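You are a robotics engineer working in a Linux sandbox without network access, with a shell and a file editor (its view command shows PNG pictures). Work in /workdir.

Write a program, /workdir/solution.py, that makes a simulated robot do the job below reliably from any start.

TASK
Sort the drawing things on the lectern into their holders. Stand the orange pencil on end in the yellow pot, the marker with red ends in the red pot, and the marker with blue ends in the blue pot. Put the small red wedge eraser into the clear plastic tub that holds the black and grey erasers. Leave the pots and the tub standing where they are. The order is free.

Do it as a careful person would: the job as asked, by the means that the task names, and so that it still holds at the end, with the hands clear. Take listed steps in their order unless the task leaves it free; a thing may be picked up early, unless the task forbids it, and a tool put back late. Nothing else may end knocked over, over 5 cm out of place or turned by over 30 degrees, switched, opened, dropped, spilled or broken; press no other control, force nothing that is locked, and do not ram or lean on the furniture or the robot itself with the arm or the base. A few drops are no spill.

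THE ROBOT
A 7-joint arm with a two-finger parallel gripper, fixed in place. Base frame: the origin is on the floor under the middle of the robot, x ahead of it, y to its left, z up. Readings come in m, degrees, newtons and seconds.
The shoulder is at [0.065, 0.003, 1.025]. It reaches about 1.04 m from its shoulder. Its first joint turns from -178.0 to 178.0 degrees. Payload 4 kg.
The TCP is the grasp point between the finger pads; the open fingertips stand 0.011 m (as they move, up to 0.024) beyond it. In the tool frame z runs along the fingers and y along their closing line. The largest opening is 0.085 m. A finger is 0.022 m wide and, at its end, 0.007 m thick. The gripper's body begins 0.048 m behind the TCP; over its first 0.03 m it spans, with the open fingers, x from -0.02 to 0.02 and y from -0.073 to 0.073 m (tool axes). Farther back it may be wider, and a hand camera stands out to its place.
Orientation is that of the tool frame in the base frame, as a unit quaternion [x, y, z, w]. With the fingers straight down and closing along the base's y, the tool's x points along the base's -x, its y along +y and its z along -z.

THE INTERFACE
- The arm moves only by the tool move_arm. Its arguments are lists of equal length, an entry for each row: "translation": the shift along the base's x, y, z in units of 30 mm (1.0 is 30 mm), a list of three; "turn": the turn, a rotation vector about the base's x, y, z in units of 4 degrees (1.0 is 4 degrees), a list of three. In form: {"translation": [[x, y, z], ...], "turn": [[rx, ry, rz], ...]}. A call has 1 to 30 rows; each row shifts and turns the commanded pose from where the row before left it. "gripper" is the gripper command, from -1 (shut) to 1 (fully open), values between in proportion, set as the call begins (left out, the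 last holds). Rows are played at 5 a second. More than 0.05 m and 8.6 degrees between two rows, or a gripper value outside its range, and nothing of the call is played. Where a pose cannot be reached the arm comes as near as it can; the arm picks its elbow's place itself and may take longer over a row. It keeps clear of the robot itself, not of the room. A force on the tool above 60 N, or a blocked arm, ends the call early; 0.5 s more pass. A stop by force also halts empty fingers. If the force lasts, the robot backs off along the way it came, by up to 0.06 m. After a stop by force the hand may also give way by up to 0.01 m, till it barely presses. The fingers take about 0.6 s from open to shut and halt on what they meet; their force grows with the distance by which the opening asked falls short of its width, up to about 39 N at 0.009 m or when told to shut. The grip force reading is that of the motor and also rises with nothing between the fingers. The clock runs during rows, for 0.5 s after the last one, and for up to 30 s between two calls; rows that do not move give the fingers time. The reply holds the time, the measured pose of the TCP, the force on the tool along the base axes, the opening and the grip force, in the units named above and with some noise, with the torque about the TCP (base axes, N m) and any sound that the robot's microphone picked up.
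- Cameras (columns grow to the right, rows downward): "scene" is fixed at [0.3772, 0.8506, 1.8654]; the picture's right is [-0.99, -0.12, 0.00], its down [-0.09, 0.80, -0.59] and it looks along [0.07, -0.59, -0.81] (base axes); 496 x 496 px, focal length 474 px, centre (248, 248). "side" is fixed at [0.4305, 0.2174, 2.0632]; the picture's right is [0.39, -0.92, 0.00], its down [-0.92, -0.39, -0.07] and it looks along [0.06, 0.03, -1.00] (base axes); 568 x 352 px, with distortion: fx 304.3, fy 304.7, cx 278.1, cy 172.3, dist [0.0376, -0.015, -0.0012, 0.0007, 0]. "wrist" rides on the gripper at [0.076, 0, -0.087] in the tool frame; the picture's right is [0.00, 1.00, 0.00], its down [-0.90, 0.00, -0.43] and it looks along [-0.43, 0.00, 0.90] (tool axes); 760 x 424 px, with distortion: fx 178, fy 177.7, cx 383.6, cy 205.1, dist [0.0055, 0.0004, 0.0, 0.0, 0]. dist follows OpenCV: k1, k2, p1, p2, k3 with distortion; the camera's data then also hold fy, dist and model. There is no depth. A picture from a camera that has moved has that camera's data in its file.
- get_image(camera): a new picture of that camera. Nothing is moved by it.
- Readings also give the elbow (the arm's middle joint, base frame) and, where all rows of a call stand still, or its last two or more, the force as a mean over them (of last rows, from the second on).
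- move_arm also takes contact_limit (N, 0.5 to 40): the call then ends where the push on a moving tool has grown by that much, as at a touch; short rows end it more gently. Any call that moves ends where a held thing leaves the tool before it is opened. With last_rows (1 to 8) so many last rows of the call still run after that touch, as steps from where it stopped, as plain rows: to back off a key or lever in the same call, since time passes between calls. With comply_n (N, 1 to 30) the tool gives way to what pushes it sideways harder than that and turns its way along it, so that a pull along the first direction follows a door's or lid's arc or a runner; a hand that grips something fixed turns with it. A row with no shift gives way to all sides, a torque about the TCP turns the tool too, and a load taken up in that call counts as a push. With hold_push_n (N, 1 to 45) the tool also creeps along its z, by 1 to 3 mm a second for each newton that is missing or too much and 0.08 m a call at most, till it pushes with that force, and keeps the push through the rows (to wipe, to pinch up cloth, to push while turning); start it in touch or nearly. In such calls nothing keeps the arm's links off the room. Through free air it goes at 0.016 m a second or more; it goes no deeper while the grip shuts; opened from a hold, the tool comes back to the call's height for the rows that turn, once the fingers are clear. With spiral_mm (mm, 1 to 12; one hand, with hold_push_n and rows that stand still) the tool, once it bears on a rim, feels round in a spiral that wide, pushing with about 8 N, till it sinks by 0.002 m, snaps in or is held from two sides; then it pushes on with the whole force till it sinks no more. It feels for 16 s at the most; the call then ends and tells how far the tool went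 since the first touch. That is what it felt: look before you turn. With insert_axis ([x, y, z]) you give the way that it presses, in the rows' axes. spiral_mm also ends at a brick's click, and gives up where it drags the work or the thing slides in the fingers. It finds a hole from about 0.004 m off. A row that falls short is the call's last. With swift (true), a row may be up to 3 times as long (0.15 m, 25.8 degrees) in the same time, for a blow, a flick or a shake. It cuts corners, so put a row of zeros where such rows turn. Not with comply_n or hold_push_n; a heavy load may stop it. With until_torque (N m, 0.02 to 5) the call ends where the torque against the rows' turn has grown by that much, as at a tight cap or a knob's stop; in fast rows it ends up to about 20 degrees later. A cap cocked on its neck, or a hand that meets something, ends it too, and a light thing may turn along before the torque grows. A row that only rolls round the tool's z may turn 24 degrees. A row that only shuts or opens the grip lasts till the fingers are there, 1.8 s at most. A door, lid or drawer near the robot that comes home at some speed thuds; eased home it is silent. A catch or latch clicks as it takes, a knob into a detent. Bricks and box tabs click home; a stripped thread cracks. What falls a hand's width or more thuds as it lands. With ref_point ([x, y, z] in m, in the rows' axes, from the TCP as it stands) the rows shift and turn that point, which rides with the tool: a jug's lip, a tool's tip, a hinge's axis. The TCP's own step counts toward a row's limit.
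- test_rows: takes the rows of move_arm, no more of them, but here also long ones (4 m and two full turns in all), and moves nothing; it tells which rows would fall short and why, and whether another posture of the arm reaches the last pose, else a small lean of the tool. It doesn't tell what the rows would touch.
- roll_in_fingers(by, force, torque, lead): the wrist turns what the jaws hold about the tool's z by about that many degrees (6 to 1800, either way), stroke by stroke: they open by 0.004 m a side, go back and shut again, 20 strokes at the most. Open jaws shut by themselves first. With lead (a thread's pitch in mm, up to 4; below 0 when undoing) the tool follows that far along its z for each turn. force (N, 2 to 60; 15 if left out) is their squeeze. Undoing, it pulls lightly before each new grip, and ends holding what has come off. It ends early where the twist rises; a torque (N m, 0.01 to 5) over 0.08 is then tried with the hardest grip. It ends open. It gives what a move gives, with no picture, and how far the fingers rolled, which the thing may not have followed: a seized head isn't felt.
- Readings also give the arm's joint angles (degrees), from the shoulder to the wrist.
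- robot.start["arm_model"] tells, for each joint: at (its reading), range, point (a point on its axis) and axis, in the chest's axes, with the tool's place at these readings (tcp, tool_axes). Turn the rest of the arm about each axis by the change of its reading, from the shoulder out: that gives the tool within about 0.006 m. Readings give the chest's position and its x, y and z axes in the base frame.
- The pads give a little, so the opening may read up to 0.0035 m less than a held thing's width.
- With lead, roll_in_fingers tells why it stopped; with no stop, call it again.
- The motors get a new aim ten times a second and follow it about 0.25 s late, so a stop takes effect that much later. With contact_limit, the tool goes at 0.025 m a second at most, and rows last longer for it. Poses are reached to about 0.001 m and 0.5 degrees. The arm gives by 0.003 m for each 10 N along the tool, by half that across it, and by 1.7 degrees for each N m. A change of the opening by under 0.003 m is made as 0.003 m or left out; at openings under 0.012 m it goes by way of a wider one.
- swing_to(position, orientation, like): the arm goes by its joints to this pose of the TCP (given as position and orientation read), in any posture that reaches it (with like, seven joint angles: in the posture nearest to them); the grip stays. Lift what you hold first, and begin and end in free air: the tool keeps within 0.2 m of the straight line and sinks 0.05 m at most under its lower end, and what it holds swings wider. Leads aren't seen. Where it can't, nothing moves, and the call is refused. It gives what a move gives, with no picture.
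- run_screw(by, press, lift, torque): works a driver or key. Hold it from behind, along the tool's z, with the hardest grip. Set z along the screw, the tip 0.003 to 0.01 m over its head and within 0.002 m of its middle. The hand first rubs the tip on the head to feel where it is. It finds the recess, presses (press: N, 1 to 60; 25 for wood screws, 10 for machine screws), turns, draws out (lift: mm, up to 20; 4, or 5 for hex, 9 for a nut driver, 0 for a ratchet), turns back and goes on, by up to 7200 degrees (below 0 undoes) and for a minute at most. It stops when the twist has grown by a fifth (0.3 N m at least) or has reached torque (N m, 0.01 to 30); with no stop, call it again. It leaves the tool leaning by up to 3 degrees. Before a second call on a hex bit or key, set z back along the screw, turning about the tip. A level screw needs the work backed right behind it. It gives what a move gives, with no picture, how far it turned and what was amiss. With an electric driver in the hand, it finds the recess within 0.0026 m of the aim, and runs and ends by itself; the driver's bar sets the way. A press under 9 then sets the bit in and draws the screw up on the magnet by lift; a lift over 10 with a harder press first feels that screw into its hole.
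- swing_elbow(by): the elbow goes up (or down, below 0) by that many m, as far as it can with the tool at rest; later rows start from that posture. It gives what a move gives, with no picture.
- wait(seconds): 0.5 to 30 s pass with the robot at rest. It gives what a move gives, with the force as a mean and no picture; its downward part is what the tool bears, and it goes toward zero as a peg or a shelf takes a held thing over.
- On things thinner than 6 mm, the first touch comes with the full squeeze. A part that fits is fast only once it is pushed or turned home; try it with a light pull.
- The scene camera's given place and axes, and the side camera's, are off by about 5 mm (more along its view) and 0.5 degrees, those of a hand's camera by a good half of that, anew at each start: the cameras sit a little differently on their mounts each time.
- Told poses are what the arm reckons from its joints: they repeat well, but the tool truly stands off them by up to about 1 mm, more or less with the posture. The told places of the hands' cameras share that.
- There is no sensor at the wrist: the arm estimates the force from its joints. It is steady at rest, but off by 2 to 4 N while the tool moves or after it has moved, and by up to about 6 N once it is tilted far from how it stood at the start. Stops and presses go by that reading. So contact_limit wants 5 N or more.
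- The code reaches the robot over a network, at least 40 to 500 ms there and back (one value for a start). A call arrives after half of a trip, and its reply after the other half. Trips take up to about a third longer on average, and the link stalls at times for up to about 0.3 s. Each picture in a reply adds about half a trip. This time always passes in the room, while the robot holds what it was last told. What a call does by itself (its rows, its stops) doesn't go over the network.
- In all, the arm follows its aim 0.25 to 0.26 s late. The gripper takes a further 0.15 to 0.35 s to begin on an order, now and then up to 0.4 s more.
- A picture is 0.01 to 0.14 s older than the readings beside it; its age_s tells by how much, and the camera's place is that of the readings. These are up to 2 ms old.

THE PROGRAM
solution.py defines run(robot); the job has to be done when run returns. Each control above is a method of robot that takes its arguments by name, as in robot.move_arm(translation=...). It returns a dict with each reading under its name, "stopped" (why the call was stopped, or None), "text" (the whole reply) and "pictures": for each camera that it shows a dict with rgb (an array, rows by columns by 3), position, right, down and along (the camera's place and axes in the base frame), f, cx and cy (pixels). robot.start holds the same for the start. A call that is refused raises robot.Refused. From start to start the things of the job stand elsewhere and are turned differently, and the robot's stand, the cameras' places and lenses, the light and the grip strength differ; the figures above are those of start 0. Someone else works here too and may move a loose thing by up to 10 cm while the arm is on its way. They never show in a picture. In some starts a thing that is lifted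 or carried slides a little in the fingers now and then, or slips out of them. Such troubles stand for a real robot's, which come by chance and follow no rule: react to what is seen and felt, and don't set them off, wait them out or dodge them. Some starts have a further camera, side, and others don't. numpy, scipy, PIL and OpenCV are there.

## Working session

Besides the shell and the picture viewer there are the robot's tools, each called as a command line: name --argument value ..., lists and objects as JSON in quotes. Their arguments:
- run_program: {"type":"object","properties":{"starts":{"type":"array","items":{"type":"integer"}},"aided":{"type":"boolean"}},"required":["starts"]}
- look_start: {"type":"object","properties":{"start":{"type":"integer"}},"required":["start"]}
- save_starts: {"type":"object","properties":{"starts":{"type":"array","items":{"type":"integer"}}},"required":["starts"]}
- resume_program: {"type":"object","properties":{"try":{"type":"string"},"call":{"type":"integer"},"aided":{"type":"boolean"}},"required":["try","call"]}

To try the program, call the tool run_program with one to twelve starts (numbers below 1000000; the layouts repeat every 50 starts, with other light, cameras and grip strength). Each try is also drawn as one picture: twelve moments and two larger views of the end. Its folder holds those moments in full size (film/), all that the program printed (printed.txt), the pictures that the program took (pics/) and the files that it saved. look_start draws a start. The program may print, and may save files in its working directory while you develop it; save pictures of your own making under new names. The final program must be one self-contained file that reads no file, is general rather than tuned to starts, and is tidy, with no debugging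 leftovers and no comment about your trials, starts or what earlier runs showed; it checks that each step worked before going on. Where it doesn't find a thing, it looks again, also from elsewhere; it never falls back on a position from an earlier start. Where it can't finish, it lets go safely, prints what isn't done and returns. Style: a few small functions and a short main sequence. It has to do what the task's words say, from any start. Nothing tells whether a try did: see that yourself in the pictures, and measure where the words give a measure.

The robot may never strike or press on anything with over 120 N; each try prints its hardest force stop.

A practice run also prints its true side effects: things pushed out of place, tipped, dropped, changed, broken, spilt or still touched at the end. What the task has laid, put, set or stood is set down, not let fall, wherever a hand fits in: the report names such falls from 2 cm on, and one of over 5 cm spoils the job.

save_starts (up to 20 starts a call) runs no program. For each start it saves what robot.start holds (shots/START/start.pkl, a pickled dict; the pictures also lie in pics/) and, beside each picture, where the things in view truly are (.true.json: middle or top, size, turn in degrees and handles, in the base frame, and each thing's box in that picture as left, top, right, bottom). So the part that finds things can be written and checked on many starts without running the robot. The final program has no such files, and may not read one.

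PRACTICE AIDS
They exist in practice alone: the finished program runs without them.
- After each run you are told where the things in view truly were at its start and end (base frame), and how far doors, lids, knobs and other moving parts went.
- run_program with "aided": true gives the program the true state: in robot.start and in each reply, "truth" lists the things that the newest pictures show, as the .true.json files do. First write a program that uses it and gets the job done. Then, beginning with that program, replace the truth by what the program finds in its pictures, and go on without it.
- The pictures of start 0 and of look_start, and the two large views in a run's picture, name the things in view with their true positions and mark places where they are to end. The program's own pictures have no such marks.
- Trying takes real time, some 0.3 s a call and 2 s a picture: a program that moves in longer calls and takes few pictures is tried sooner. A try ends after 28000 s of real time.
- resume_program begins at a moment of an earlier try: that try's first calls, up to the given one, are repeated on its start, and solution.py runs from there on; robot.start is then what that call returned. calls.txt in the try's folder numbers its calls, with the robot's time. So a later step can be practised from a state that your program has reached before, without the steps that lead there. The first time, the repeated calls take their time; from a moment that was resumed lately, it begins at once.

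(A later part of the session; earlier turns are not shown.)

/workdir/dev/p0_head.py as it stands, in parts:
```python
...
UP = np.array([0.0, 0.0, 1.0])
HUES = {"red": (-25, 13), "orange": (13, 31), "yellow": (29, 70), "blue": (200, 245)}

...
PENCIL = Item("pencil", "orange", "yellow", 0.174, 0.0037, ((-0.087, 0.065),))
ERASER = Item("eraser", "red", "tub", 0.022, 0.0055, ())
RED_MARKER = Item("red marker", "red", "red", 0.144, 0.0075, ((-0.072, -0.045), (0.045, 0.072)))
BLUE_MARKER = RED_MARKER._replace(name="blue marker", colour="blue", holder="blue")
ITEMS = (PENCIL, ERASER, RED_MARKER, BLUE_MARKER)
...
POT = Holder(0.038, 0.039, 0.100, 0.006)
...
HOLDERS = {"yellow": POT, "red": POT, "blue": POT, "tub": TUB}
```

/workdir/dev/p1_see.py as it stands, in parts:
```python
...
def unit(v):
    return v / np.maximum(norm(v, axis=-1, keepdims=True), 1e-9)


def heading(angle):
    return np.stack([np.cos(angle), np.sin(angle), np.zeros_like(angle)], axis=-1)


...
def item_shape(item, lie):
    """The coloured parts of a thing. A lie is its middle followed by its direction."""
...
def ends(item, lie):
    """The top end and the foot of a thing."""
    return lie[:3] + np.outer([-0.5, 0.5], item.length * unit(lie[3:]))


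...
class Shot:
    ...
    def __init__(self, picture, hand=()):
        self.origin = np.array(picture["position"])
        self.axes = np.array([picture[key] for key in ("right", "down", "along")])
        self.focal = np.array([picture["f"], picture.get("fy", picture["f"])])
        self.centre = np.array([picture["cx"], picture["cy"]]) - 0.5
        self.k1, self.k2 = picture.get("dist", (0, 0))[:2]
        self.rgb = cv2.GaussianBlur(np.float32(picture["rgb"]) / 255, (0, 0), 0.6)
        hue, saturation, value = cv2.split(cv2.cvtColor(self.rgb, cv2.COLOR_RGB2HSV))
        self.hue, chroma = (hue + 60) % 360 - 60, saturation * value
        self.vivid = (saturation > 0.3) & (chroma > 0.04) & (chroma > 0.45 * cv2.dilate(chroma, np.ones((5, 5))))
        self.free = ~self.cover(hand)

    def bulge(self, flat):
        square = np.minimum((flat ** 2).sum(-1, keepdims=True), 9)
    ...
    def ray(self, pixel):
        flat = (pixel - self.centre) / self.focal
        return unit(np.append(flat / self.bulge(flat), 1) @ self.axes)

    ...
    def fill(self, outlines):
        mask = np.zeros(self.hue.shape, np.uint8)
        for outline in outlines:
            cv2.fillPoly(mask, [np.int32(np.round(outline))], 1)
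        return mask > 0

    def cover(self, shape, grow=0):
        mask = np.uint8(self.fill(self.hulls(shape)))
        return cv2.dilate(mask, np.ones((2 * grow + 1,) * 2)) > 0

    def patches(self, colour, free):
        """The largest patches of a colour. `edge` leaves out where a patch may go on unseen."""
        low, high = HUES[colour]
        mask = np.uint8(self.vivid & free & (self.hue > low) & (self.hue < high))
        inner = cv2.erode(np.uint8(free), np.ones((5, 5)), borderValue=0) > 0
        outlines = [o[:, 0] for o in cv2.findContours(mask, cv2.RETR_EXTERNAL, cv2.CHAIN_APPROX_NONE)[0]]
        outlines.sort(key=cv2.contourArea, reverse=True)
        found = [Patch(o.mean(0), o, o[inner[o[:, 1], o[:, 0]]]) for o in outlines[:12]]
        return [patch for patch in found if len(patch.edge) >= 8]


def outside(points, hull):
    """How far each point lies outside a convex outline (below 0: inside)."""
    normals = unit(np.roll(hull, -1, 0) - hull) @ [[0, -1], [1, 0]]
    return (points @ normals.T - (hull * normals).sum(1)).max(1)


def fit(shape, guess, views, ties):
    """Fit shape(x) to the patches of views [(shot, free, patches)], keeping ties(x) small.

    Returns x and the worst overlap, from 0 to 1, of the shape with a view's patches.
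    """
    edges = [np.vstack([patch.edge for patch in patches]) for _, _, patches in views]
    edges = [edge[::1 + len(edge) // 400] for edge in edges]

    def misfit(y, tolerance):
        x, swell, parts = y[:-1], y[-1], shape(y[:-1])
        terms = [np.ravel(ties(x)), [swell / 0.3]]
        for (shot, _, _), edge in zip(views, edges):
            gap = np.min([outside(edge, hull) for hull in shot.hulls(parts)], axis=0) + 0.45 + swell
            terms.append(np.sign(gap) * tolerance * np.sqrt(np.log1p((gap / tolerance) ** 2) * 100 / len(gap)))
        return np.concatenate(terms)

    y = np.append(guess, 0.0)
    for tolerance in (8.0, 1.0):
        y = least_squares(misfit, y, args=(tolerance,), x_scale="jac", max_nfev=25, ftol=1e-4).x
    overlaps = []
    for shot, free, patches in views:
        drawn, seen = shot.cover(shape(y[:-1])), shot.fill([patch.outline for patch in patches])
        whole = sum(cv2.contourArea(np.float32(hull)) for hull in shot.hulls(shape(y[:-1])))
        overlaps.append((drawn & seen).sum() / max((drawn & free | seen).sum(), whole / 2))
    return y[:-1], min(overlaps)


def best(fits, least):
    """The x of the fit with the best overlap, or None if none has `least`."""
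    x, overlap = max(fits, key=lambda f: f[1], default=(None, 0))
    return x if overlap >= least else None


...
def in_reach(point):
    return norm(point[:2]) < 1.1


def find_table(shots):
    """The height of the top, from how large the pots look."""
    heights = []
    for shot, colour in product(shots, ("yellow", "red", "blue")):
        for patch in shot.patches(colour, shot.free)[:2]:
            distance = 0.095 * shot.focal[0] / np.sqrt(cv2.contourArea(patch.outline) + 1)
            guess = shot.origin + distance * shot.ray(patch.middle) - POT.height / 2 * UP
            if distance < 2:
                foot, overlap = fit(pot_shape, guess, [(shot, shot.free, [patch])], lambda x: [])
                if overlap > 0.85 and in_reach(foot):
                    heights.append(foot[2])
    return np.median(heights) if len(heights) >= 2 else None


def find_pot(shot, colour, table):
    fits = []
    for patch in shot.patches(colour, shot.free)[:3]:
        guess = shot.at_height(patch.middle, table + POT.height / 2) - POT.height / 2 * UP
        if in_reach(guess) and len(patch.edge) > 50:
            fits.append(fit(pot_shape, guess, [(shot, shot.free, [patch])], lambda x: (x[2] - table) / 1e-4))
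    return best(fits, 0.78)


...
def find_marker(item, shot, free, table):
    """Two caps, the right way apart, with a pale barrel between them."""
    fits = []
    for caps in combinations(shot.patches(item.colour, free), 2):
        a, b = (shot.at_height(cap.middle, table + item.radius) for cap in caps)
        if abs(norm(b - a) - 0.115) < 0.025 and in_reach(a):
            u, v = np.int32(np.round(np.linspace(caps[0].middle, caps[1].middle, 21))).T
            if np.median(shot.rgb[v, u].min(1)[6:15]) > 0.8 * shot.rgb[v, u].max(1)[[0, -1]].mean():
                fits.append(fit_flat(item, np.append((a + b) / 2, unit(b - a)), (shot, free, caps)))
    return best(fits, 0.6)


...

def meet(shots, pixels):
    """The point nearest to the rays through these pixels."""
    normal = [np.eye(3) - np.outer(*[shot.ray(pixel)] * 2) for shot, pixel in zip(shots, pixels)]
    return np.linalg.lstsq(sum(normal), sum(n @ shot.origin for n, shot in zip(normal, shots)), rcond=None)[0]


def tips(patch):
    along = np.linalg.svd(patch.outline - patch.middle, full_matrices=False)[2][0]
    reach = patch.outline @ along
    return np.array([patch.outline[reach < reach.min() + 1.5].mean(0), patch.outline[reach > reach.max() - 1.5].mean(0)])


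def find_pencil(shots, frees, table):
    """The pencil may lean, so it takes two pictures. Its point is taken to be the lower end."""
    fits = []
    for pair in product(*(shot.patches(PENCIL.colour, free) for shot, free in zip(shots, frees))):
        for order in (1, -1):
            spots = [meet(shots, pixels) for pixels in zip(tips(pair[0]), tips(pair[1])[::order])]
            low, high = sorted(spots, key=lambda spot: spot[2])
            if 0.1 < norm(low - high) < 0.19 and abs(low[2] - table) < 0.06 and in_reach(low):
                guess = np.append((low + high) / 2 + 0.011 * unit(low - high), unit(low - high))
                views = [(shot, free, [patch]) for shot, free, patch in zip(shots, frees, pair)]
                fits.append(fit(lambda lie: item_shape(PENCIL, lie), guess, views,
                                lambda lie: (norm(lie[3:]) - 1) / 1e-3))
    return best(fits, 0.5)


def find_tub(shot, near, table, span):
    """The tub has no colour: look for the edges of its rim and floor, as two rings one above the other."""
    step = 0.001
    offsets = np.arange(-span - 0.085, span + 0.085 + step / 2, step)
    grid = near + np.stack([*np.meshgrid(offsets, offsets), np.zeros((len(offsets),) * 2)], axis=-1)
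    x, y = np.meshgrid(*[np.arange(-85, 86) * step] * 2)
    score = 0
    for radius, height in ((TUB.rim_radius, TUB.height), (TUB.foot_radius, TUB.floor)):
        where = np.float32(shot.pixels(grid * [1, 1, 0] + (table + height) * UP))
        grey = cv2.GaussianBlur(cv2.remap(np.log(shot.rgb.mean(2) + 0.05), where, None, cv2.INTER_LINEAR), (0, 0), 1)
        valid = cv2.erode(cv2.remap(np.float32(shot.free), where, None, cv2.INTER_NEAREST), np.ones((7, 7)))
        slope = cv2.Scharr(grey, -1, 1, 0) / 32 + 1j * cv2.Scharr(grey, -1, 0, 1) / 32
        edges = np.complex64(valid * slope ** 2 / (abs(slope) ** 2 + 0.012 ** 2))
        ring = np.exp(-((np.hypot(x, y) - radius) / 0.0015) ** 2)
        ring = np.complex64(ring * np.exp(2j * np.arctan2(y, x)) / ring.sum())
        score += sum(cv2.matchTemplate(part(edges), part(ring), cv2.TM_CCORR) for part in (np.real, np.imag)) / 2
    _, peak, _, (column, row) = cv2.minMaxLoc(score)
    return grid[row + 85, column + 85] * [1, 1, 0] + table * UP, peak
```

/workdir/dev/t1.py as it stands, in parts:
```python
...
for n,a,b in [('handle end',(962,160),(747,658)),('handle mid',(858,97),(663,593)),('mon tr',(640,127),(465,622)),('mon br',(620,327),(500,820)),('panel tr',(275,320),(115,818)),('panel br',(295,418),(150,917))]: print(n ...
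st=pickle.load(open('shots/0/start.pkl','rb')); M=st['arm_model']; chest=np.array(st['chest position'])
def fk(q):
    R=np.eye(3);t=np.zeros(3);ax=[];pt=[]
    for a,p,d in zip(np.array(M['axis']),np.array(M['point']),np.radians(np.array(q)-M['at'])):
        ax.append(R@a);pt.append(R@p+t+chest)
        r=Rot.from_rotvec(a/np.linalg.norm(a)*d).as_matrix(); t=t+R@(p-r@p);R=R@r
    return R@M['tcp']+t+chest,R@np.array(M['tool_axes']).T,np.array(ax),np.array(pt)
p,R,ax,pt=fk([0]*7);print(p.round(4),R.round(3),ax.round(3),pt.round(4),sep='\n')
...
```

View /workdir/dev/t.png

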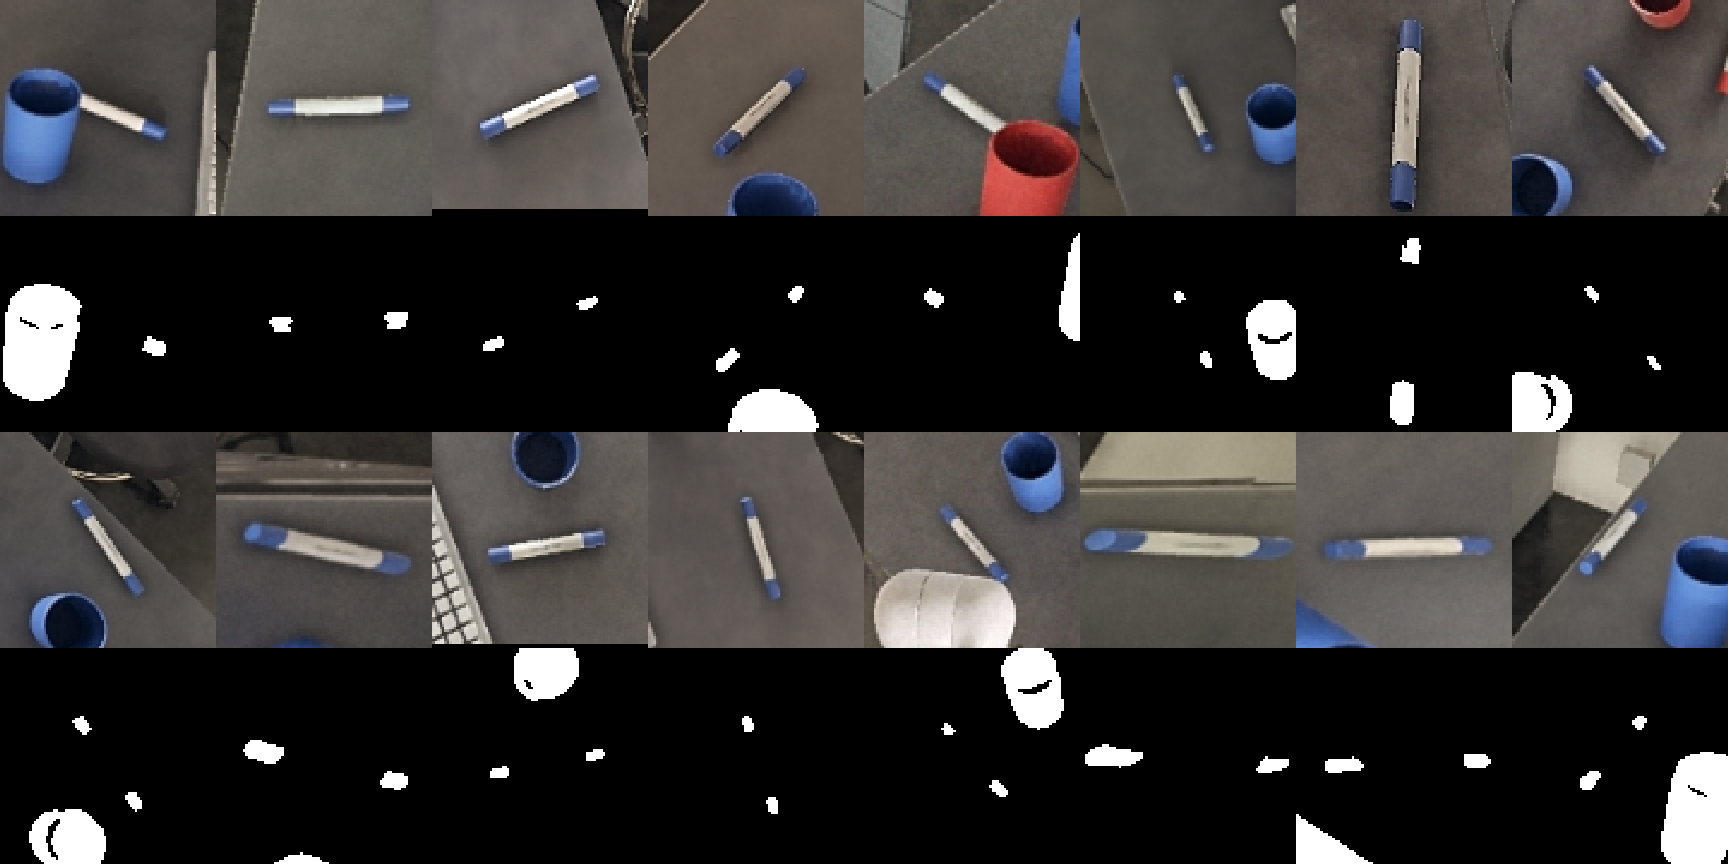

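```bash
cd /workdir; python3 - <<'E'
import re
h=open('dev/p0_head.py').read()
h=h.replace('''HUES = {"red": (-25, 13), "orange": (13, 31), "yellow": (29, 70), "blue": (200, 245)}''',
'''# Hue from, hue to (degrees) and least saturation.
COLOURS = {"red": (-25, 12, 0.3), "orange": (12, 30, 0.27), "yellow": (28, 70, 0.3), "blue": (200, 245, 0.22)}''')
open('dev/p0_head.py','w').write(h)
s=open('dev/p1_see.py').read()
a=s.index('        self.rgb = cv2.Gauss'); b=s.index('        self.free = ~self.cover(hand)')
s=s[:a]+'''        rgb = cv2.GaussianBlur(np.float32(picture["rgb"]) / 255, (0, 0), 0.6)
        cast = np.median((rgb + 0.01) / (rgb.mean(2, keepdims=True) + 0.01), axis=(0, 1))
        self.rgb = rgb / cast
        hue, self.saturation, value = cv2.split(cv2.cvtColor(self.rgb, cv2.COLOR_RGB2HSV))
        self.hue, chroma = (hue + 60) % 360 - 60, self.saturation * value
        self.vivid = chroma > np.maximum(0.04, 0.45 * cv2.dilate(chroma, np.ones((5, 5))))
'''+s[b:]
s=s.replace('''        low, high = HUES[colour]
        mask = np.uint8(self.vivid & free & (self.hue > low) & (self.hue < high))
''','''        mask = np.uint8(self.coloured(colour) & free)
''').replace('''    def patches(self''','''    def coloured(self, colour):
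        low, high, saturation = COLOURS[colour]
        return self.vivid & (self.hue > low) & (self.hue < high) & (self.saturation > saturation)

    def patches(self''').replace('outlines[:12]','outlines[:20]')
a=s.index('    overlaps = []'); b=s.index('def best(')
s=s[:a]+'''    return y[:-1], min(overlap(shape(y[:-1]), *view) for view in views)


def overlap(shape, shot, free, patches):
    """Common area over joint area. At least half of the shape has to be in view."""
    hulls = shot.hulls(shape)
    seen = np.argwhere(shot.fill([patch.outline for patch in patches]))[:, ::-1]
    sample = seen[::1 + len(seen) // 2000]
    common = len(seen) * np.mean(np.min([outside(sample, hull) for hull in hulls], axis=0) < 0)
    whole = sum(cv2.contourArea(np.float32(hull)) for hull in hulls)
    drawn = shot.fill(hulls)
    in_view = min(whole * (drawn & free).sum() / max(drawn.sum(), 1), (drawn & free).sum())
    return common / max(in_view + len(seen) - common, whole / 2)


'''+s[b:]
s=s.replace('x, overlap = max(fits','x, score = max(fits').replace('if overlap >= least','if score >= least')
a=s.index('def find_table'); b=s.index('def find_pot')
s=s[:a]+'''def meet(origins, rays):
    """The point nearest to all these rays."""
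    across = [np.eye(3) - np.outer(ray, ray) for ray in rays]
    return np.linalg.lstsq(sum(across), sum(a @ o for a, o in zip(across, origins)), rcond=None)[0]


def find_table(shots):
    """The height of the top, from where the pots appear in different pictures."""
    heights = []
    for colour in ("yellow", "red", "blue"):
        sights = []
        for shot in shots:
            fits = []
            for patch in shot.patches(colour, shot.free)[:3]:
                distance = 0.095 * shot.focal[0] / np.sqrt(cv2.contourArea(patch.outline) + 1)
                guess = shot.origin + distance * shot.ray(patch.middle) - POT.height / 2 * UP
                if distance < 2:
                    fits.append(fit(pot_shape, guess, [(shot, shot.free, [patch])], lambda x: []))
            if best(fits, 0.85) is not None:
                sights.append((shot.origin, best(fits, 0.85) + POT.height / 2 * UP))
        for (a, seen_a), (b, seen_b) in combinations(sights, 2):
            rays = unit(np.array([seen_a - a, seen_b - b]))
            if norm(seen_a - seen_b) < 0.15 and rays[0] @ rays[1] < 0.95:
                heights.append(meet([a, b], rays)[2] - POT.height / 2)
    return np.median(heights) if heights else None


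'''+s[b:]
a=s.index('def meet(shots, pixels)'); b=s.index('def tips(')
s=s[:a]+s[b:]
a=s.index('def find_pencil'); b=s.index('def find_tub')
s=s[:a]+'''def find_pencil(shots, frees, table):
    """The pencil may lean, so it takes two pictures. Its point is taken to be the end that it rests on."""
    def ties(lie):
        return [(norm(lie[3:]) - 1) / 1e-3, (ends(PENCIL, lie)[1, 2] - table - 0.005) / 0.002]

    fits = []
    for pair in product(*(shot.patches(PENCIL.colour, free)[:10] for shot, free in zip(shots, frees))):
        for order in (1, -1):
            rays = [[shot.ray(pixel) for pixel in tips(patch)] for shot, patch in zip(shots, pair)]
            spots = [meet([shot.origin for shot in shots], two) for two in zip(rays[0], rays[1][::order])]
            low, high = sorted(spots, key=lambda spot: spot[2])
            if 0.08 < norm(low - high) < 0.2 and abs(low[2] - table) < 0.07 and in_reach(low):
                guess = np.append((low + high) / 2 + 0.011 * unit(low - high), unit(low - high))
                views = [(shot, free, [patch]) for shot, free, patch in zip(shots, frees, pair)]
                fits.append(fit(lambda lie: item_shape(PENCIL, lie), guess, views, ties))
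    return best(fits, 0.5)


'''+s[b:]
s=s.replace('''caps)))
    return best(fits, 0.6)''','''caps)))
    return best(fits, 0.5)''')
open('dev/p1_see.py','w').write(s)
E
cat dev/p0_head.py dev/p1_see.py > dev/sol.py; OMP_NUM_THREADS=1 python3 dev/tsee.py
```

```text
 0 z  24 | 26  25  24  24  26  -  T 29 0.37| 28  25  24  24  26  29 T 29 0.58| 26  -   -   42  27  28 T 32 0.35  45    9   -   1.1s
 1 z  -5 |  6   7   6   7   7   7 T  8 0.34|  7   8   8   7   6   7 T  8 0.59|  6   7  13  -    5  -  T  7 0.46  -    -    10  1.5s
 2 z  -4 |  6   7   6  -    5   6 T  7 0.73| 12  12  13  12  11  11 T 11 0.64|  4  -   -   -    4   5 T151 0.10  -    -    -   1.2s
 3 z  -4 |  6   5   5  -    5   6 T  5 0.55|  4   5   5   4   4   5 T  5 0.68| -    4   4   5   4  -  T146 0.10   3   -    -   1.1s
 4 z   6 | 11  12  12  13  12  -  T 11 0.76|  7   7   9   9   7   7 T  7 0.51| -    6   9  -    6   7 T157 0.12  -    -    -   0.9s
 5 z   8 |  9   8   8  -    9   9 T  9 0.74|  8   9   9  11   9   9 T  8 0.65| -   19  -   -   14  20 T 99 0.11   6   -    -   1.1s
 6 z  -1 |  6   3   1   1   4   5 T  4 0.72|  5   4   3   2   3   5 T  3 0.58|  4  -   12  14   8   9 T  9 0.42   5    5    5  1.1s
 7 z   1 |  3   2   3  -    5   5 T  2 0.73|  3   4   4   4   3   3 T  3 0.62| -    2  -   -    3   2 T  4 0.24   3    4    2  1.1s
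 8 z   5 | 14  12  13  14  11  15 T 10 0.33|  8   6   6  10   8   8 T  5 0.60| -   12  17  20  11  -  T  9 0.41  14    9    8  1.3s
 9 z   2 |  5   6   8  14   8   5 T  4 0.71|  8   8   7  10   8   8 T  8 0.40|  3   3   3   3   4   5 T  4 0.26  -     6    4  1.2s
10 z  -2 |  5   6   8   9   9   8 T  4 0.76|  5   6   7   5   5   3 T  8 0.64|  3   3   3   2   1   3 T  2 0.19   6   -    -   1.2s
11 z -28 | 32  31  30  29  30  29 T 35 0.30| 34  30 337  29  31  29 T 33 0.40| -   49  -   -   42  50 T114 0.10  -    -    -   1.3s
12 z   3 |  3   3   3   4   5  -  T  3 0.26|  4   4   4   6   4   5 T  3 0.54|  3   3  -    5   4   7 T  3 0.48   4    2    3  1.1s
13 z   4 |  5   5   5   5   5   6 T  6 0.27|  6   6   5   6   6   8 T  8 0.54|  5  -   12  10   8  -  T 10 0.40   6    3    6  1.0s
14 z   3 | -    8   8   6   5   8 T  9 0.23|  3   4   4   3   3   3 T  4 0.63| -    7  10  -    8   8 T  8 0.59   6    9    5  1.6s
15 z   9 | 11  11  11  -   10  11 T 13 0.74| 12   9   9   9  11  10 T 12 0.36| -   14  14  13  12  -  T 15 0.47  -     6   -   1.1s
16 z   5 |  9   7   7   7   8   7 T  7 0.73| 11   9   7  10  10   9 T  9 0.52|  6   6   6   7   6  -  T148 0.11  -    -    -   1.0s
17 z   3 | -    3   3  -    5   5 T  5 0.74|  9   8   7   6   9   9 T 10 0.43|  4   4   3  -    4   5 T209 0.09   6   -    -   0.9s
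18 z   5 | 22  24  32  32  28  28 T 20 0.69|  8   7   6   7   8   8 T 10 0.57|  6   6   7   6   6   6 T  7 0.17   7   -    -   1.0s
19 z   2 | 14  11   7   8  12  15 T 20 0.38|  3   2   2   3   3   4 T  3 0.56| -   11  19  12   8   7 T  6 0.45  15   12    7  1.6s
20 z   1 | -    7   5   3   5   7 T 10 0.75|  9   6   6   6   7  11 T  9 0.44|  2   2   4   7   3   4 T  5 0.32  -    -    -   1.2s
21 z   2 | 10   9   9  10   8  11 T  8 0.28|  5   4   4   6   8   7 T  6 0.41|  2   2  12  11   5   8 T  3 0.62  13   12    4  1.2s
22 z   0 |  7   7   8   7   7   7 T  9 0.32|  3   5   7   4   3   4 T  4 0.59|  2   1   2   3   3   2 T  2 0.54  10   14    3  1.1s
23 z  15 | 18  18  17  16  -   18 T 20 0.41| 15  15  16  17  16  17 T 15 0.68| 18  25  -   25  19  19 T154 0.19  34   16   -   1.1s
24 z   7 | 12  13  15  -   13  12 T 12 0.76|  9   9  10  13  10  10 T  8 0.62|  8   9   9  -    8   8 T 13 0.29  12   12    5  1.2s
25 z  -2 |  5   4   3   2   6   5 T 75 0.26|  5   4   4   6   6   6 T  7 0.44|  7  10  -   -    5   6 T  7 0.21  -    -    -   1.0s
26 z  -1 | -    2   2  -    2   4 T  3 0.60|  3   3   3   1   2   4 T  4 0.62|  2   2   5   1   1   4 T  2 0.54   7    2    4  1.0s
27 z   1 |  9  10  13  11   9   9 T  8 0.78|  2   2   2   3   2   2 T  3 0.53|  3   3   4   7   4   2 T  2 0.58  24    8    1  1.1s
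28 z   1 | 12  13  15  15  12   8 T 10 0.75| 13  10  10  10  11  10 T 13 0.64|  1   1   2  -    3   2 T  2 0.56  14   11   13  1.2s
29 z   4 |  9   5   4  -    5   7 T  9 0.55|  5   5   5   5   5   5 T  5 0.55|  5   8  11  10   6   7 T 13 0.46  12    9   16  1.0s
```

```bash
cd /workdir; cat > dev/p2_plan.py <<'E'


# ---------------------------------------------------------------- poses and ways

# A pose is x, y, z of the TCP, the tool's lean (a level rotation vector) and its twist about the vertical.
DOWN = np.diag([-1.0, 1.0, -1.0])
OPENING = 0.038
FINGERTIPS = np.array(list(product((-0.011, 0.011), (-0.02, 0.02), (0.024,))))
# The hand as balls (x, y, z, radius in the tool frame): fingers first, then linkages, cameras and wrist.
HAND = np.array(
    [(0, y, z, 0.013) for y in (-0.024, 0.024) for z in (0.012, -0.008)]
    + [(0, s * y, z, r) for s in (-1, 1) for y, z, r in ((0.033, -0.028, 0.018), (0.04, -0.05, 0.022), (0.048, -0.075, 0.021))]
    + [(0, 0, -0.07, 0.028), (-0.042, 0, -0.106, 0.026), (0.08, 0, -0.104, 0.023)]
    + [(0.058, y, -0.158, 0.026) for y in (-0.028, 0.028)]
    + [(0, 0, z, 0.043) for z in (-0.12, -0.16, -0.2, -0.24)] + [(0, 0, -0.31, 0.07)])
FINGER_BALLS = 4

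# A way leads over `poses` and ends with the arm at `joints`.
Way = namedtuple("Way", "cost poses joints")


def rotations(poses):
    turns = poses.reshape(-1, 6)[:, 3:]
    whole = Rotation.from_rotvec(turns * [1, 1, 0]) * Rotation.from_rotvec(turns * UP)
    return (whole.as_matrix() @ DOWN).reshape(poses.shape[:-1] + (3, 3))


def as_pose(position, rotation):
    lean = unit(np.cross(-UP, rotation[:, 2])) * np.arccos(np.clip(-rotation[2, 2], -1, 1))
    rest = Rotation.from_rotvec(-lean).as_matrix() @ rotation @ DOWN
    return np.r_[position, lean[:2], np.arctan2(rest[1, 0], rest[0, 0])]


def to_base(poses, points):
    return poses[..., None, :3] + points @ np.swapaxes(rotations(poses), -1, -2)


def shifted(pose, shift):
    return pose + np.r_[shift, 0, 0, 0]


def unwound(poses):
    """The same poses, with no twist of over half a turn from one to the next."""
    poses = np.array(poses)
    poses[..., 5] = np.unwrap(poses[..., 5], axis=-1)
    return poses


def between(poses, counts):
    """Poses along the legs, `counts` to each leg, after the first pose."""
    legs = [np.linspace(poses[..., i, :], poses[..., i + 1, :], n + 1, axis=-2)[..., 1:, :] for i, n in enumerate(counts)]
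    return np.concatenate(legs, axis=-2)


def frame(along, towards):
    towards = unit(towards - along * (towards @ along))
    return np.column_stack([along, np.cross(towards, along), towards])


def holding(point, along, towards, held_point, held_along):
    """The pose that brings a held thing's point to `point` and its direction to `along`,
    with the fingers coming at it the way of `towards`."""
    rotation = frame(along, towards) @ frame(held_along, np.cross(held_along, [0, 1, 0])).T
    return as_pose(point - rotation @ held_point, rotation)


class ArmModel:
    """Predicts the joints along many ways at once: the arm moves them as little as it can."""

    def __init__(self, start):
        model, chest = start["arm_model"], np.array(start["chest position"])
        self.zero, self.limits = np.radians(model["at"]), np.radians(model["range"]).T
        self.axes, self.points = unit(np.array(model["axis"])), model["point"] + chest
        self.tcp, self.tool = model["tcp"] + chest, np.transpose(model["tool_axes"])
        self.shoulder = np.append(self.points[0, :2], self.points[1, 2])
        self.stretch = norm(self.points[3] - self.points[1]) + norm(self.points[5] - self.points[3])
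        self.hand_length = norm(self.tcp - self.points[5])

    def forward(self, joints):
        rotation, shift, axes, points = np.tile(np.eye(3), (len(joints), 1, 1)), 0, [], []
        for axis, point, angle in zip(self.axes, self.points, (joints - self.zero).T):
            axes.append(rotation @ axis)
            points.append(rotation @ point + shift)
            rotation = rotation @ Rotation.from_rotvec(np.outer(angle, axis)).as_matrix()
            shift = points[-1] - rotation @ point
        return rotation @ self.tcp + shift, rotation @ self.tool, np.stack(axes, 1), np.stack(points, 1)

    def step(self, joints, position, rotation):
        """One step towards the pose. Returns the joints, and the miss and elbow height before it."""
        at, turned, axes, points = self.forward(joints)
        miss = np.hstack([position - at, 0.3 * Rotation.from_matrix(rotation @ np.swapaxes(turned, 1, 2)).as_rotvec()])
        effect = np.concatenate([np.cross(axes, at[:, None] - points), 0.3 * axes], axis=2)
        for _ in range(2):
            change = (effect @ np.linalg.solve(np.swapaxes(effect, 1, 2) @ effect + 1e-4 * np.eye(6), miss[..., None]))[..., 0]
            stuck = ((joints <= self.limits[0]) & (change < 0)) | ((joints >= self.limits[1]) & (change > 0))
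            effect = effect * ~stuck[..., None]
        return np.clip(joints + np.clip(change, -0.4, 0.4), *self.limits), norm(miss, axis=1), points[:, 3, 2]

    def track(self, joints, paths):
        joints, trace, turned = np.tile(joints, (len(paths), 1)), [], rotations(paths)
        for i in range(paths.shape[1]):
            for _ in range(3):
                joints, miss, elbow = self.step(joints, paths[:, i, :3], turned[:, i])
            trace.append((joints, miss, elbow))
        return [np.stack(column, 1) for column in zip(*trace)]

    def spare_reach(self, poses):
        wrist = poses[..., :3] - self.hand_length * rotations(poses)[..., 2]
        return self.stretch - norm(wrist - self.shoulder, axis=-1)


class World:
    """What is known: the top's height, the holders' feet, how the things lie, and which are put away."""

    def __init__(self, table):
        self.table, self.feet, self.lies, self.done = table, {}, {}, set()

    def plumes(self):
        """The room above a filled pot that its leaning stick may take, as (foot, low, high, radii)."""
        return [(self.feet[item.holder], POT.height, POT.floor + item.length, (POT.rim_radius, 0.33 * item.length))
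                for item in self.done if item is not ERASER]

    def clearance(self, poses, item, held=None):
        """The least gap, at each pose, between the hand with what it holds and all but `item`."""
        balls = HAND
        if held is not None:
            spots = np.linspace(*ends(item, held), 8)
            balls = np.vstack([HAND, np.c_[spots, np.full(8, item.radius)]])
        spots = to_base(poses, balls[:, :3])
        height = spots[..., 2] - self.table
        gaps = np.where((np.arange(len(balls)) >= FINGER_BALLS) & (np.arange(len(balls)) < len(HAND)), height, 1.0)
        walls = [(foot, 0, HOLDERS[name].height, HOLDERS[name][:2]) for name, foot in self.feet.items()]
        for foot, low, high, radii in walls + self.plumes():
            radial = norm(spots[..., :2] - foot[:2], axis=-1) - np.interp(height, (low, high), radii)
            radial = np.maximum(radial, 0) if low else radial
            gaps = np.minimum(gaps, np.hypot(radial, height - np.clip(height, low, high)))
        for other, lie in self.lies.items():
            if other is not item and other not in self.done:
                along = np.clip((spots - lie[:3]) @ lie[3:], -other.length / 2, other.length / 2)
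                gaps = np.minimum(gaps, norm(spots - lie[:3] - along[..., None] * lie[3:], axis=-1) - other.radius)
        return (gaps - balls[:, 3]).min(-1)


def shortfall(value, wanted):
    return np.maximum(1 - value / wanted, 0) ** 2


def ways(model, world, start, joints, choices, item, held=None):
    """Clear and reachable ways from `start`, the better first.

    choices are (cost, stops): the way rises, crosses over and then runs straight from stop to stop.
    """
    costs, stops = np.array([c for c, _ in choices]), unwound([s for _, s in choices])
    gaps = world.clearance(between(stops, [3] * (stops.shape[1] - 1)), item, held).min(1) if stops.shape[1] > 1 else 1
    gaps = np.minimum(gaps, world.clearance(stops[:, 0], item, held))
    spare = model.spare_reach(stops).min(1)
    costs = costs + 4 * shortfall(gaps, 0.025) + shortfall(spare, 0.04)
    order = [i for i in np.argsort(costs) if gaps[i] > 0.002 and spare[i] > 0.004]
    for first in range(0, min(len(order), 120), 20):
        crossings = [(i, poses) for i in order[first:first + 20] for poses in over(model, world, start, stops[i])]
        index, poses = (np.array(column) for column in zip(*crossings))
        paths = between(poses, [3, 16, 3] + [2] * (stops.shape[1] - 1))
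        trace, miss, elbow = model.track(joints, paths)
        gap = world.clearance(paths[:, 1:22], item, held).min(1)
        room = np.minimum(trace - model.limits[0], model.limits[1] - trace)
        total = (costs[index] + 3 * shortfall(gap, 0.035) + 0.5 * shortfall(room.min((1, 2)), 0.2)
                 + 0.5 * shortfall(room[:, 21:].min((1, 2)), 0.25) + 0.3 * shortfall(abs(trace[..., 1]).min(1), 0.15)
                 + 0.03 * abs(np.diff(trace, axis=1)).sum((1, 2)) + 0.5 * norm(np.diff(poses[..., :3], axis=1), axis=2).sum(1))
        good = (miss.max(1) < 0.004) & (gap > 0.006) & (elbow.min(1) > world.table + 0.22)
        taken = set()
        for k in np.argsort(total):
            if good[k] and index[k] not in taken:
                taken.add(index[k])
                yield Way(total[k], poses[k], trace[k, -1])


def over(model, world, start, stops):
    """Variants of the crossing: how high, how far drawn in towards the robot, and which way round."""
    for (level, draw), winding in product([(0, 0), (0.15, 0), (0.2, 0), (0.25, 0), (0.3, 0), (0.2, 1.2), (0.27, 1.2)], (0, 1)):
        poses = unwound([start, start, stops[0], *stops])
        poses[2:, 5] -= winding * 2 * np.pi * np.sign(poses[2, 5] - start[5])
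        for pose in poses[1:3]:
            rise = max(world.table + level - pose[2], 0)
            pose[:3] += rise * (UP - draw * unit((pose[:3] - model.shoulder) * [1, 1, 0]))
        yield poses


def beside(model, pose, by):
    """The pose moved along the fingers' closing line, to the side nearer to the robot."""
    side = unit(rotations(pose)[:, 1] * [1, 1, 0])
    return shifted(pose, side * by * np.sign(side @ (model.shoulder - pose[:3]) + 1e-9))


def grips(model, world, item):
    """Choices to take a thing. Their stops: a look from beside, the hover and the grip."""
    lie = world.lies[item]
    if item is ERASER:
        directions = heading(np.arctan2(lie[4], lie[3]) + np.arange(6) * np.pi / 3)
        options = product(directions, (0.0,), (90, 80, 70, 60), (0,))
    elif lie[5] < -0.15:
        options = product([lie[3:]], (0.045, 0.035), (35, 45, 55, 65), (0, -10, 10, -20, 20, -30, 30))
    else:
        options = product([lie[3:], -lie[3:]], item.length / 2 - np.array([0.02, 0.032]), (35, 45, 55, 65, 75, 85), (0, -7, 7))
    for along, back, slant, roll in options:
        towards = Rotation.from_rotvec(along * np.radians(roll)).apply(frame(along, -UP)[:, 2])
        held_along = np.array([np.sin(np.radians(slant)), 0, np.cos(np.radians(slant))])
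        grip = holding(lie[:3] - back * along, along, towards, np.array([0, 0, 0.008]), held_along)
        lift = max(world.table + 0.0015 - to_base(grip, FINGERTIPS)[:, 2].min(), 0)
        grip = shifted(grip, lift * UP)
        hover = shifted(grip, -0.06 * unit(towards + rotations(grip)[:, 2]))
        cost = abs(slant - (90 if item is ERASER else 50)) / 50 + abs(roll) / (10 if lift else 60)
        yield cost, [beside(model, shifted(hover, 0.015 * UP), 0.045), hover, grip]


def in_tool(pose, lie, along):
    """A lie in the tool frame, its direction turned to point the way of the tool's `along`."""
    rotation = rotations(pose)
    direction = lie[3:] @ rotation
    return np.r_[(lie[:3] - pose[:3]) @ rotation, direction * np.sign(direction @ along)]


def settings(model, world, item, held):
    """Choices to set a held thing down. Their stops: a look from beside, above the holder, and in it."""
    holder, foot = HOLDERS[item.holder], world.feet[item.holder]
    floor, mouth = foot + holder.floor * UP, foot + (holder.height + 0.025) * UP
    for towards in heading(np.radians(np.arange(0, 360, 15))):
        if item is ERASER:
            for pitch in np.radians([0, 15]):
                along = np.cos(pitch) * towards + np.sin(pitch) * UP
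                above, down = (holding(spot + item.radius * UP, along, -UP, held[:3], held[3:]) for spot in (mouth, floor))
                yield 2 * pitch, [beside(model, above, 0.03), above, down]
            continue
        for cost, *leans in ((0, 10, 10), (0.3, -10, -10), (0.6, -30, -10)):
            above, down = (holding(spot, -np.cos(lean) * UP - np.sin(lean) * towards, towards, ends(item, held)[1], held[3:])
                           for spot, lean in zip((mouth, floor), np.radians(leans)))
            yield cost + 3 * max(norm(down[3:5]) - 1.1, 0), [beside(model, shifted(above, 0.01 * UP), 0.06), above, down]


def held_lie(item, lie, grip):
    """How a thing will lie in the tool frame after this grip."""
    held = in_tool(grip, lie, [1, 0, 0])
    if item is ERASER:
        held[3:] = unit(np.cross([0, 1, 0], -UP @ rotations(grip)))
    return held


def pick_ways(model, world, start, joints, item):
    """Ways to a grip from which the holder can be reached as well, the better first."""
    found = []
    for _, way in zip(range(24), ways(model, world, start, joints, list(grips(model, world, item)), item)):
        if len(found) >= 4 or (found and way.cost > min(found)[0] - 0.5):
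            break
        held = held_lie(item, world.lies[item], way.poses[-1])
        joints_up = model.track(way.joints, way.poses[None, -2:-1])[0][0, -1]
        onward = next(ways(model, world, way.poses[-2], joints_up, list(settings(model, world, item, held)), item, held), None)
        if onward:
            found.append((way.cost + onward.cost, len(found), way))
    return [way for _, _, way in sorted(found)]


def lookout(model, world, turn=0.0, out=0.0):
    """A pose above the things, with the wrist camera looking down on them."""
    middle = np.mean([world.feet[name] for name in world.feet if name != "tub"], axis=0) - model.shoulder
    towards = heading(np.arctan2(middle[1], middle[0]) + turn)
    position = model.shoulder * [1, 1, 0] + (0.47 + out) * towards + (world.table + 0.28) * UP
    lean = 0.17 + 3 * max(out, 0)
    return holding(position, np.cos(lean) * towards + np.sin(lean) * UP, -UP, np.zeros(3), np.array([1.0, 0, 0]))
E
cat dev/p0_head.py dev/p1_see.py dev/p2_plan.py > dev/sol.py
cat > dev/tplan.py <<'E'
import pickle,json,glob,time,sys,numpy as np
sys.path.insert(0,'dev')
from sol import *
def truth(s):
    th={}
    for f in glob.glob(f'shots/{s}/pics/*.true.json'):
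        for t in json.load(open(f))['things']:
            if 'size' in t: th[(t['name'],tuple(t['centre']))]=t
    return list(th.values())
def world_of(s):
    T=truth(s);w=World(.945)
    az=lambda t:np.arctan2(t['centre'][1],t['centre'][0]-.06)
    for n,t in zip(('yellow','red','blue'),sorted([t for t in T if t['name']=='brush pot'],key=lambda t:t['centre'][1])): w.feet[n]=np.r_[t['centre'][:2],.945]
    for t in T:
        if t['name']=='plastic tub': w.feet['tub']=np.r_[t['centre'][:2],.945]
        if t['name']=='drawing pencil': w.lies[PENCIL]=np.r_[t['centre'],heading(np.radians(t['yaw']))*np.cos(.436)-UP*np.sin(.436)]
        if t['name']=='wedge eraser' and t['centre'][2]<.952: w.lies[ERASER]=np.r_[t['centre'],heading(np.radians(t['yaw']))]
    for it,t in zip((RED_MARKER,BLUE_MARKER),sorted([t for t in T if t['name']=='sketch marker'],key=lambda t:t['centre'][1])): w.lies[it]=np.r_[t['centre'],heading(np.radians(t['yaw']))]
    return w
def home(m,w):
    p=lookout(m,w); a=np.arctan2(p[1],p[0]-.06)
    q=np.r_[a,np.radians([16,0,56,0,98,0])]
    return p,m.track(q,np.tile(p,(1,3,1)))[0][0,-1]
def trial(m,w,it):
    p,q=home(m,w);t0=time.time()
    W=pick_ways(m,w,p,q,it)
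    if not W: return f'|{it.name[:3]} FAIL {time.time()-t0:.1f}s                          '
    way=W[0];held=held_lie(it,w.lies[it],way.poses[-1])
    q2=m.track(way.joints,way.poses[None,-2:-1])[0][0,-1]
    o=next(ways(m,w,way.poses[-2],q2,list(settings(m,w,it,held)),it,held))
    return f'|{it.name[:3]} c{way.cost:.1f}+{o.cost:.1f} b{np.degrees(np.arccos(held[5])):2.0f} r{np.degrees(np.arcsin(rotations(way.poses[-1])[2,1])):3.0f} g{w.clearance(way.poses[-1],it)*1000:2.0f} t{np.degrees(norm(o.poses[-1,3:5])):2.0f} g{w.clearance(o.poses[-1],it,held)*1000:2.0f} {time.time()-t0:.0f}s'
if __name__=='__main__':
  for s in range(int(sys.argv[1]),30,2):
    d=pickle.load(open(f'shots/{s}/start.pkl','rb'));m=ArmModel(d);w=world_of(s);out=f'{s:2d}'
    for it in ITEMS:
        out+=trial(m,w,it); w.done.add(it)
    print(out,flush=True)
E
export OMP_NUM_THREADS=1; python3 dev/tplan.py 0 > dev/o0 2>&1 & python3 dev/tplan.py 1 > dev/o1 2>&1; wait; sort -n dev/o0 dev/o1
```

```text
 0|pen c2.7+1.8 b65 r  9 g 8 t55 g11 1s|era c4.2+0.6 b80 r -0 g 8 t10 g19 0s|red c0.9+1.4 b65 r  0 g35 t55 g15 1s|blu c2.3+1.8 b85 r  7 g21 t75 g15 1s
 1|pen c1.7+1.8 b65 r -0 g12 t55 g11 1s|era c0.2+0.5 b90 r  0 g35 t 0 g19 1s|red c0.7+1.8 b55 r -0 g32 t45 g15 1s|blu c2.3+1.3 b45 r  7 g26 t35 g15 1s
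 2|pen c2.7+1.7 b65 r  9 g 8 t55 g11 1s|era c0.2+1.5 b90 r  0 g25 t15 g15 1s|red c0.7+2.2 b55 r  0 g32 t45 g15 1s|blu FAIL 0.0s                          
 3|pen c2.7+1.7 b65 r  9 g 8 t55 g11 1s|era c1.0+2.5 b60 r  0 g23 t30 g 9 1s|red c0.8+1.1 b75 r  0 g36 t65 g15 1s|blu c0.4+1.1 b55 r -0 g32 t45 g15 1s
 4|pen c1.6+2.0 b55 r  0 g12 t45 g11 1s|era c1.0+0.7 b80 r  0 g16 t10 g19 1s|red c0.9+1.4 b65 r  0 g35 t55 g15 1s|blu c0.5+1.2 b55 r -0 g32 t45 g15 1s
 5|pen c1.6+1.9 b55 r  0 g12 t45 g11 1s|era c0.7+1.1 b70 r  0 g33 t20 g15 1s|red c1.1+1.8 b85 r  0 g21 t75 g15 1s|blu FAIL 0.0s                          
 6|pen c1.6+1.7 b55 r  0 g12 t45 g11 1s|era c1.8+2.0 b90 r  0 g 9 t 0 g19 1s|red c0.6+1.4 b65 r  0 g35 t55 g15 1s|blu c0.5+1.2 b55 r  0 g32 t45 g15 1s
 7|pen c1.6+1.7 b55 r  0 g12 t45 g11 1s|era c0.9+1.1 b70 r  0 g24 t20 g15 1s|red c0.7+1.5 b55 r -0 g32 t45 g15 1s|blu c0.4+1.2 b55 r  0 g32 t45 g15 1s
 8|pen c1.6+1.8 b55 r  0 g12 t45 g11 1s|era c2.5+2.0 b60 r  0 g 9 t30 g 9 0s|red c0.9+1.4 b65 r -0 g35 t55 g15 1s|blu c3.8+1.2 b65 r  7 g 5 t55 g15 1s
 9|pen c2.7+1.7 b65 r  9 g 8 t55 g11 1s|era c0.8+0.8 b80 r -0 g18 t10 g19 1s|red c0.4+1.1 b55 r  0 g32 t45 g15 1s|blu c2.1+1.5 b35 r -7 g20 t25 g15 0s
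10|pen c1.6+1.7 b55 r  0 g12 t45 g11 1s|era c2.4+1.1 b70 r  0 g 9 t20 g15 1s|red c0.6+1.1 b65 r  0 g35 t55 g15 1s|blu c0.4+1.2 b55 r  0 g32 t45 g15 1s
11|pen c2.7+1.8 b65 r  9 g 8 t55 g11 1s|era c1.6+1.7 b90 r  0 g13 t15 g15 0s|red c0.4+1.1 b55 r  0 g32 t45 g15 1s|blu c0.5+1.2 b55 r  0 g32 t45 g15 1s
12|pen c2.7+1.9 b65 r  9 g 8 t55 g11 1s|era c0.7+1.1 b70 r  0 g36 t20 g15 1s|red c1.0+1.7 b85 r -0 g36 t75 g15 1s|blu c0.5+1.2 b55 r -0 g32 t45 g15 1s
13|pen c2.7+1.7 b65 r  9 g 8 t55 g11 1s|era FAIL 0.0s                          |red c0.8+1.5 b75 r  0 g37 t65 g15 1s|blu c0.4+1.4 b55 r  0 g32 t45 g15 1s
14|pen c1.6+1.8 b55 r  0 g12 t45 g11 1s|era c3.0+2.1 b60 r  0 g 8 t30 g 9 1s|red c0.7+1.4 b55 r -0 g32 t45 g15 1s|blu c1.7+1.4 b55 r  7 g30 t45 g15 1s
15|pen c2.7+1.8 b65 r  9 g 8 t55 g11 1s|era c0.2+1.5 b90 r  0 g35 t15 g15 1s|red c1.1+1.4 b55 r  0 g32 t45 g15 1s|blu c2.1+1.8 b85 r  7 g23 t75 g15 1s
16|pen c1.6+2.0 b55 r  0 g12 t45 g11 1s|era c0.9+0.5 b90 r  0 g16 t 0 g19 1s|red c0.7+1.3 b65 r  0 g35 t55 g15 1s|blu c0.6+1.1 b65 r -0 g35 t55 g15 1s
17|pen c1.7+1.9 b65 r -0 g12 t55 g11 1s|era c3.9+1.4 b70 r  0 g 8 t20 g15 1s|red c1.5+2.0 b85 r  0 g35 t75 g15 1s|blu c1.3+1.3 b35 r -0 g22 t25 g15 1s
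18|pen c1.6+1.9 b55 r  0 g12 t45 g11 1s|era c0.3+0.9 b90 r  0 g35 t 0 g19 1s|red c0.7+1.3 b65 r  0 g35 t55 g15 1s|blu c0.6+1.9 b65 r  0 g35 t55 g15 1s
19|pen c1.6+1.8 b55 r  0 g12 t45 g11 1s|era c2.3+1.0 b70 r -0 g10 t20 g15 1s|red c0.4+1.7 b55 r -0 g32 t45 g15 1s|blu c2.0+1.9 b85 r -7 g34 t75 g15 1s
20|pen c1.6+1.8 b55 r  0 g12 t45 g11 1s|era c0.4+0.6 b80 r  0 g28 t10 g19 1s|red c0.5+1.5 b55 r -0 g32 t45 g15 1s|blu c0.5+1.1 b55 r -0 g32 t45 g15 1s
21|pen c1.7+1.7 b65 r -0 g12 t55 g11 1s|era c0.2+0.8 b90 r  0 g35 t 0 g19 1s|red c0.8+1.4 b55 r  0 g32 t45 g15 1s|blu c0.4+1.4 b55 r -0 g32 t45 g15 1s
22|pen c1.6+2.0 b55 r  0 g12 t45 g11 1s|era c2.7+2.3 b60 r -0 g 9 t30 g 9 0s|red c0.6+1.2 b65 r  0 g35 t55 g15 1s|blu c0.4+1.2 b55 r  0 g32 t45 g15 1s
23|pen c1.7+1.8 b65 r -0 g12 t55 g11 1s|era c0.2+0.6 b90 r  0 g28 t 0 g19 1s|red c4.7+1.4 b35 r  7 g20 t25 g15 0s|blu c0.4+1.2 b55 r  0 g32 t45 g15 1s
24|pen c2.7+1.8 b65 r  9 g 8 t55 g11 1s|era FAIL 0.0s                          |red c4.4+3.0 b85 r -7 g 5 t75 g 8 0s|blu FAIL 0.0s                          
25|pen FAIL 0.0s                          |era c0.3+2.0 b90 r  0 g35 t15 g15 1s|red c0.4+1.2 b45 r  0 g28 t35 g15 1s|blu c3.0+1.2 b55 r  7 g30 t45 g15 1s
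26|pen c2.7+1.8 b65 r  9 g 8 t55 g11 1s|era c0.5+0.6 b80 r  0 g24 t10 g19 1s|red c0.7+1.4 b55 r -0 g32 t45 g15 1s|blu c0.4+1.3 b55 r -0 g32 t45 g15 1s
27|pen c1.6+2.0 b55 r  0 g12 t45 g11 1s|era c0.9+1.5 b70 r  0 g26 t20 g15 0s|red c5.2+2.8 b85 r -0 g18 t75 g 8 0s|blu c0.4+1.2 b55 r -0 g32 t45 g15 1s
28|pen c1.6+2.0 b55 r  0 g12 t45 g11 1s|era c0.6+0.4 b90 r  0 g21 t 0 g19 0s|red c0.4+1.1 b55 r  0 g32 t45 g15 1s|blu c0.5+1.1 b55 r -0 g32 t45 g15 1s
29|pen c1.6+2.0 b55 r  0 g12 t45 g11 1s|era c0.2+0.5 b90 r  0 g34 t 0 g19 1s|red c0.4+1.1 b55 r  0 g32 t45 g15 1s|blu c0.4+1.2 b55 r  0 g32 t45 g15 1s
```

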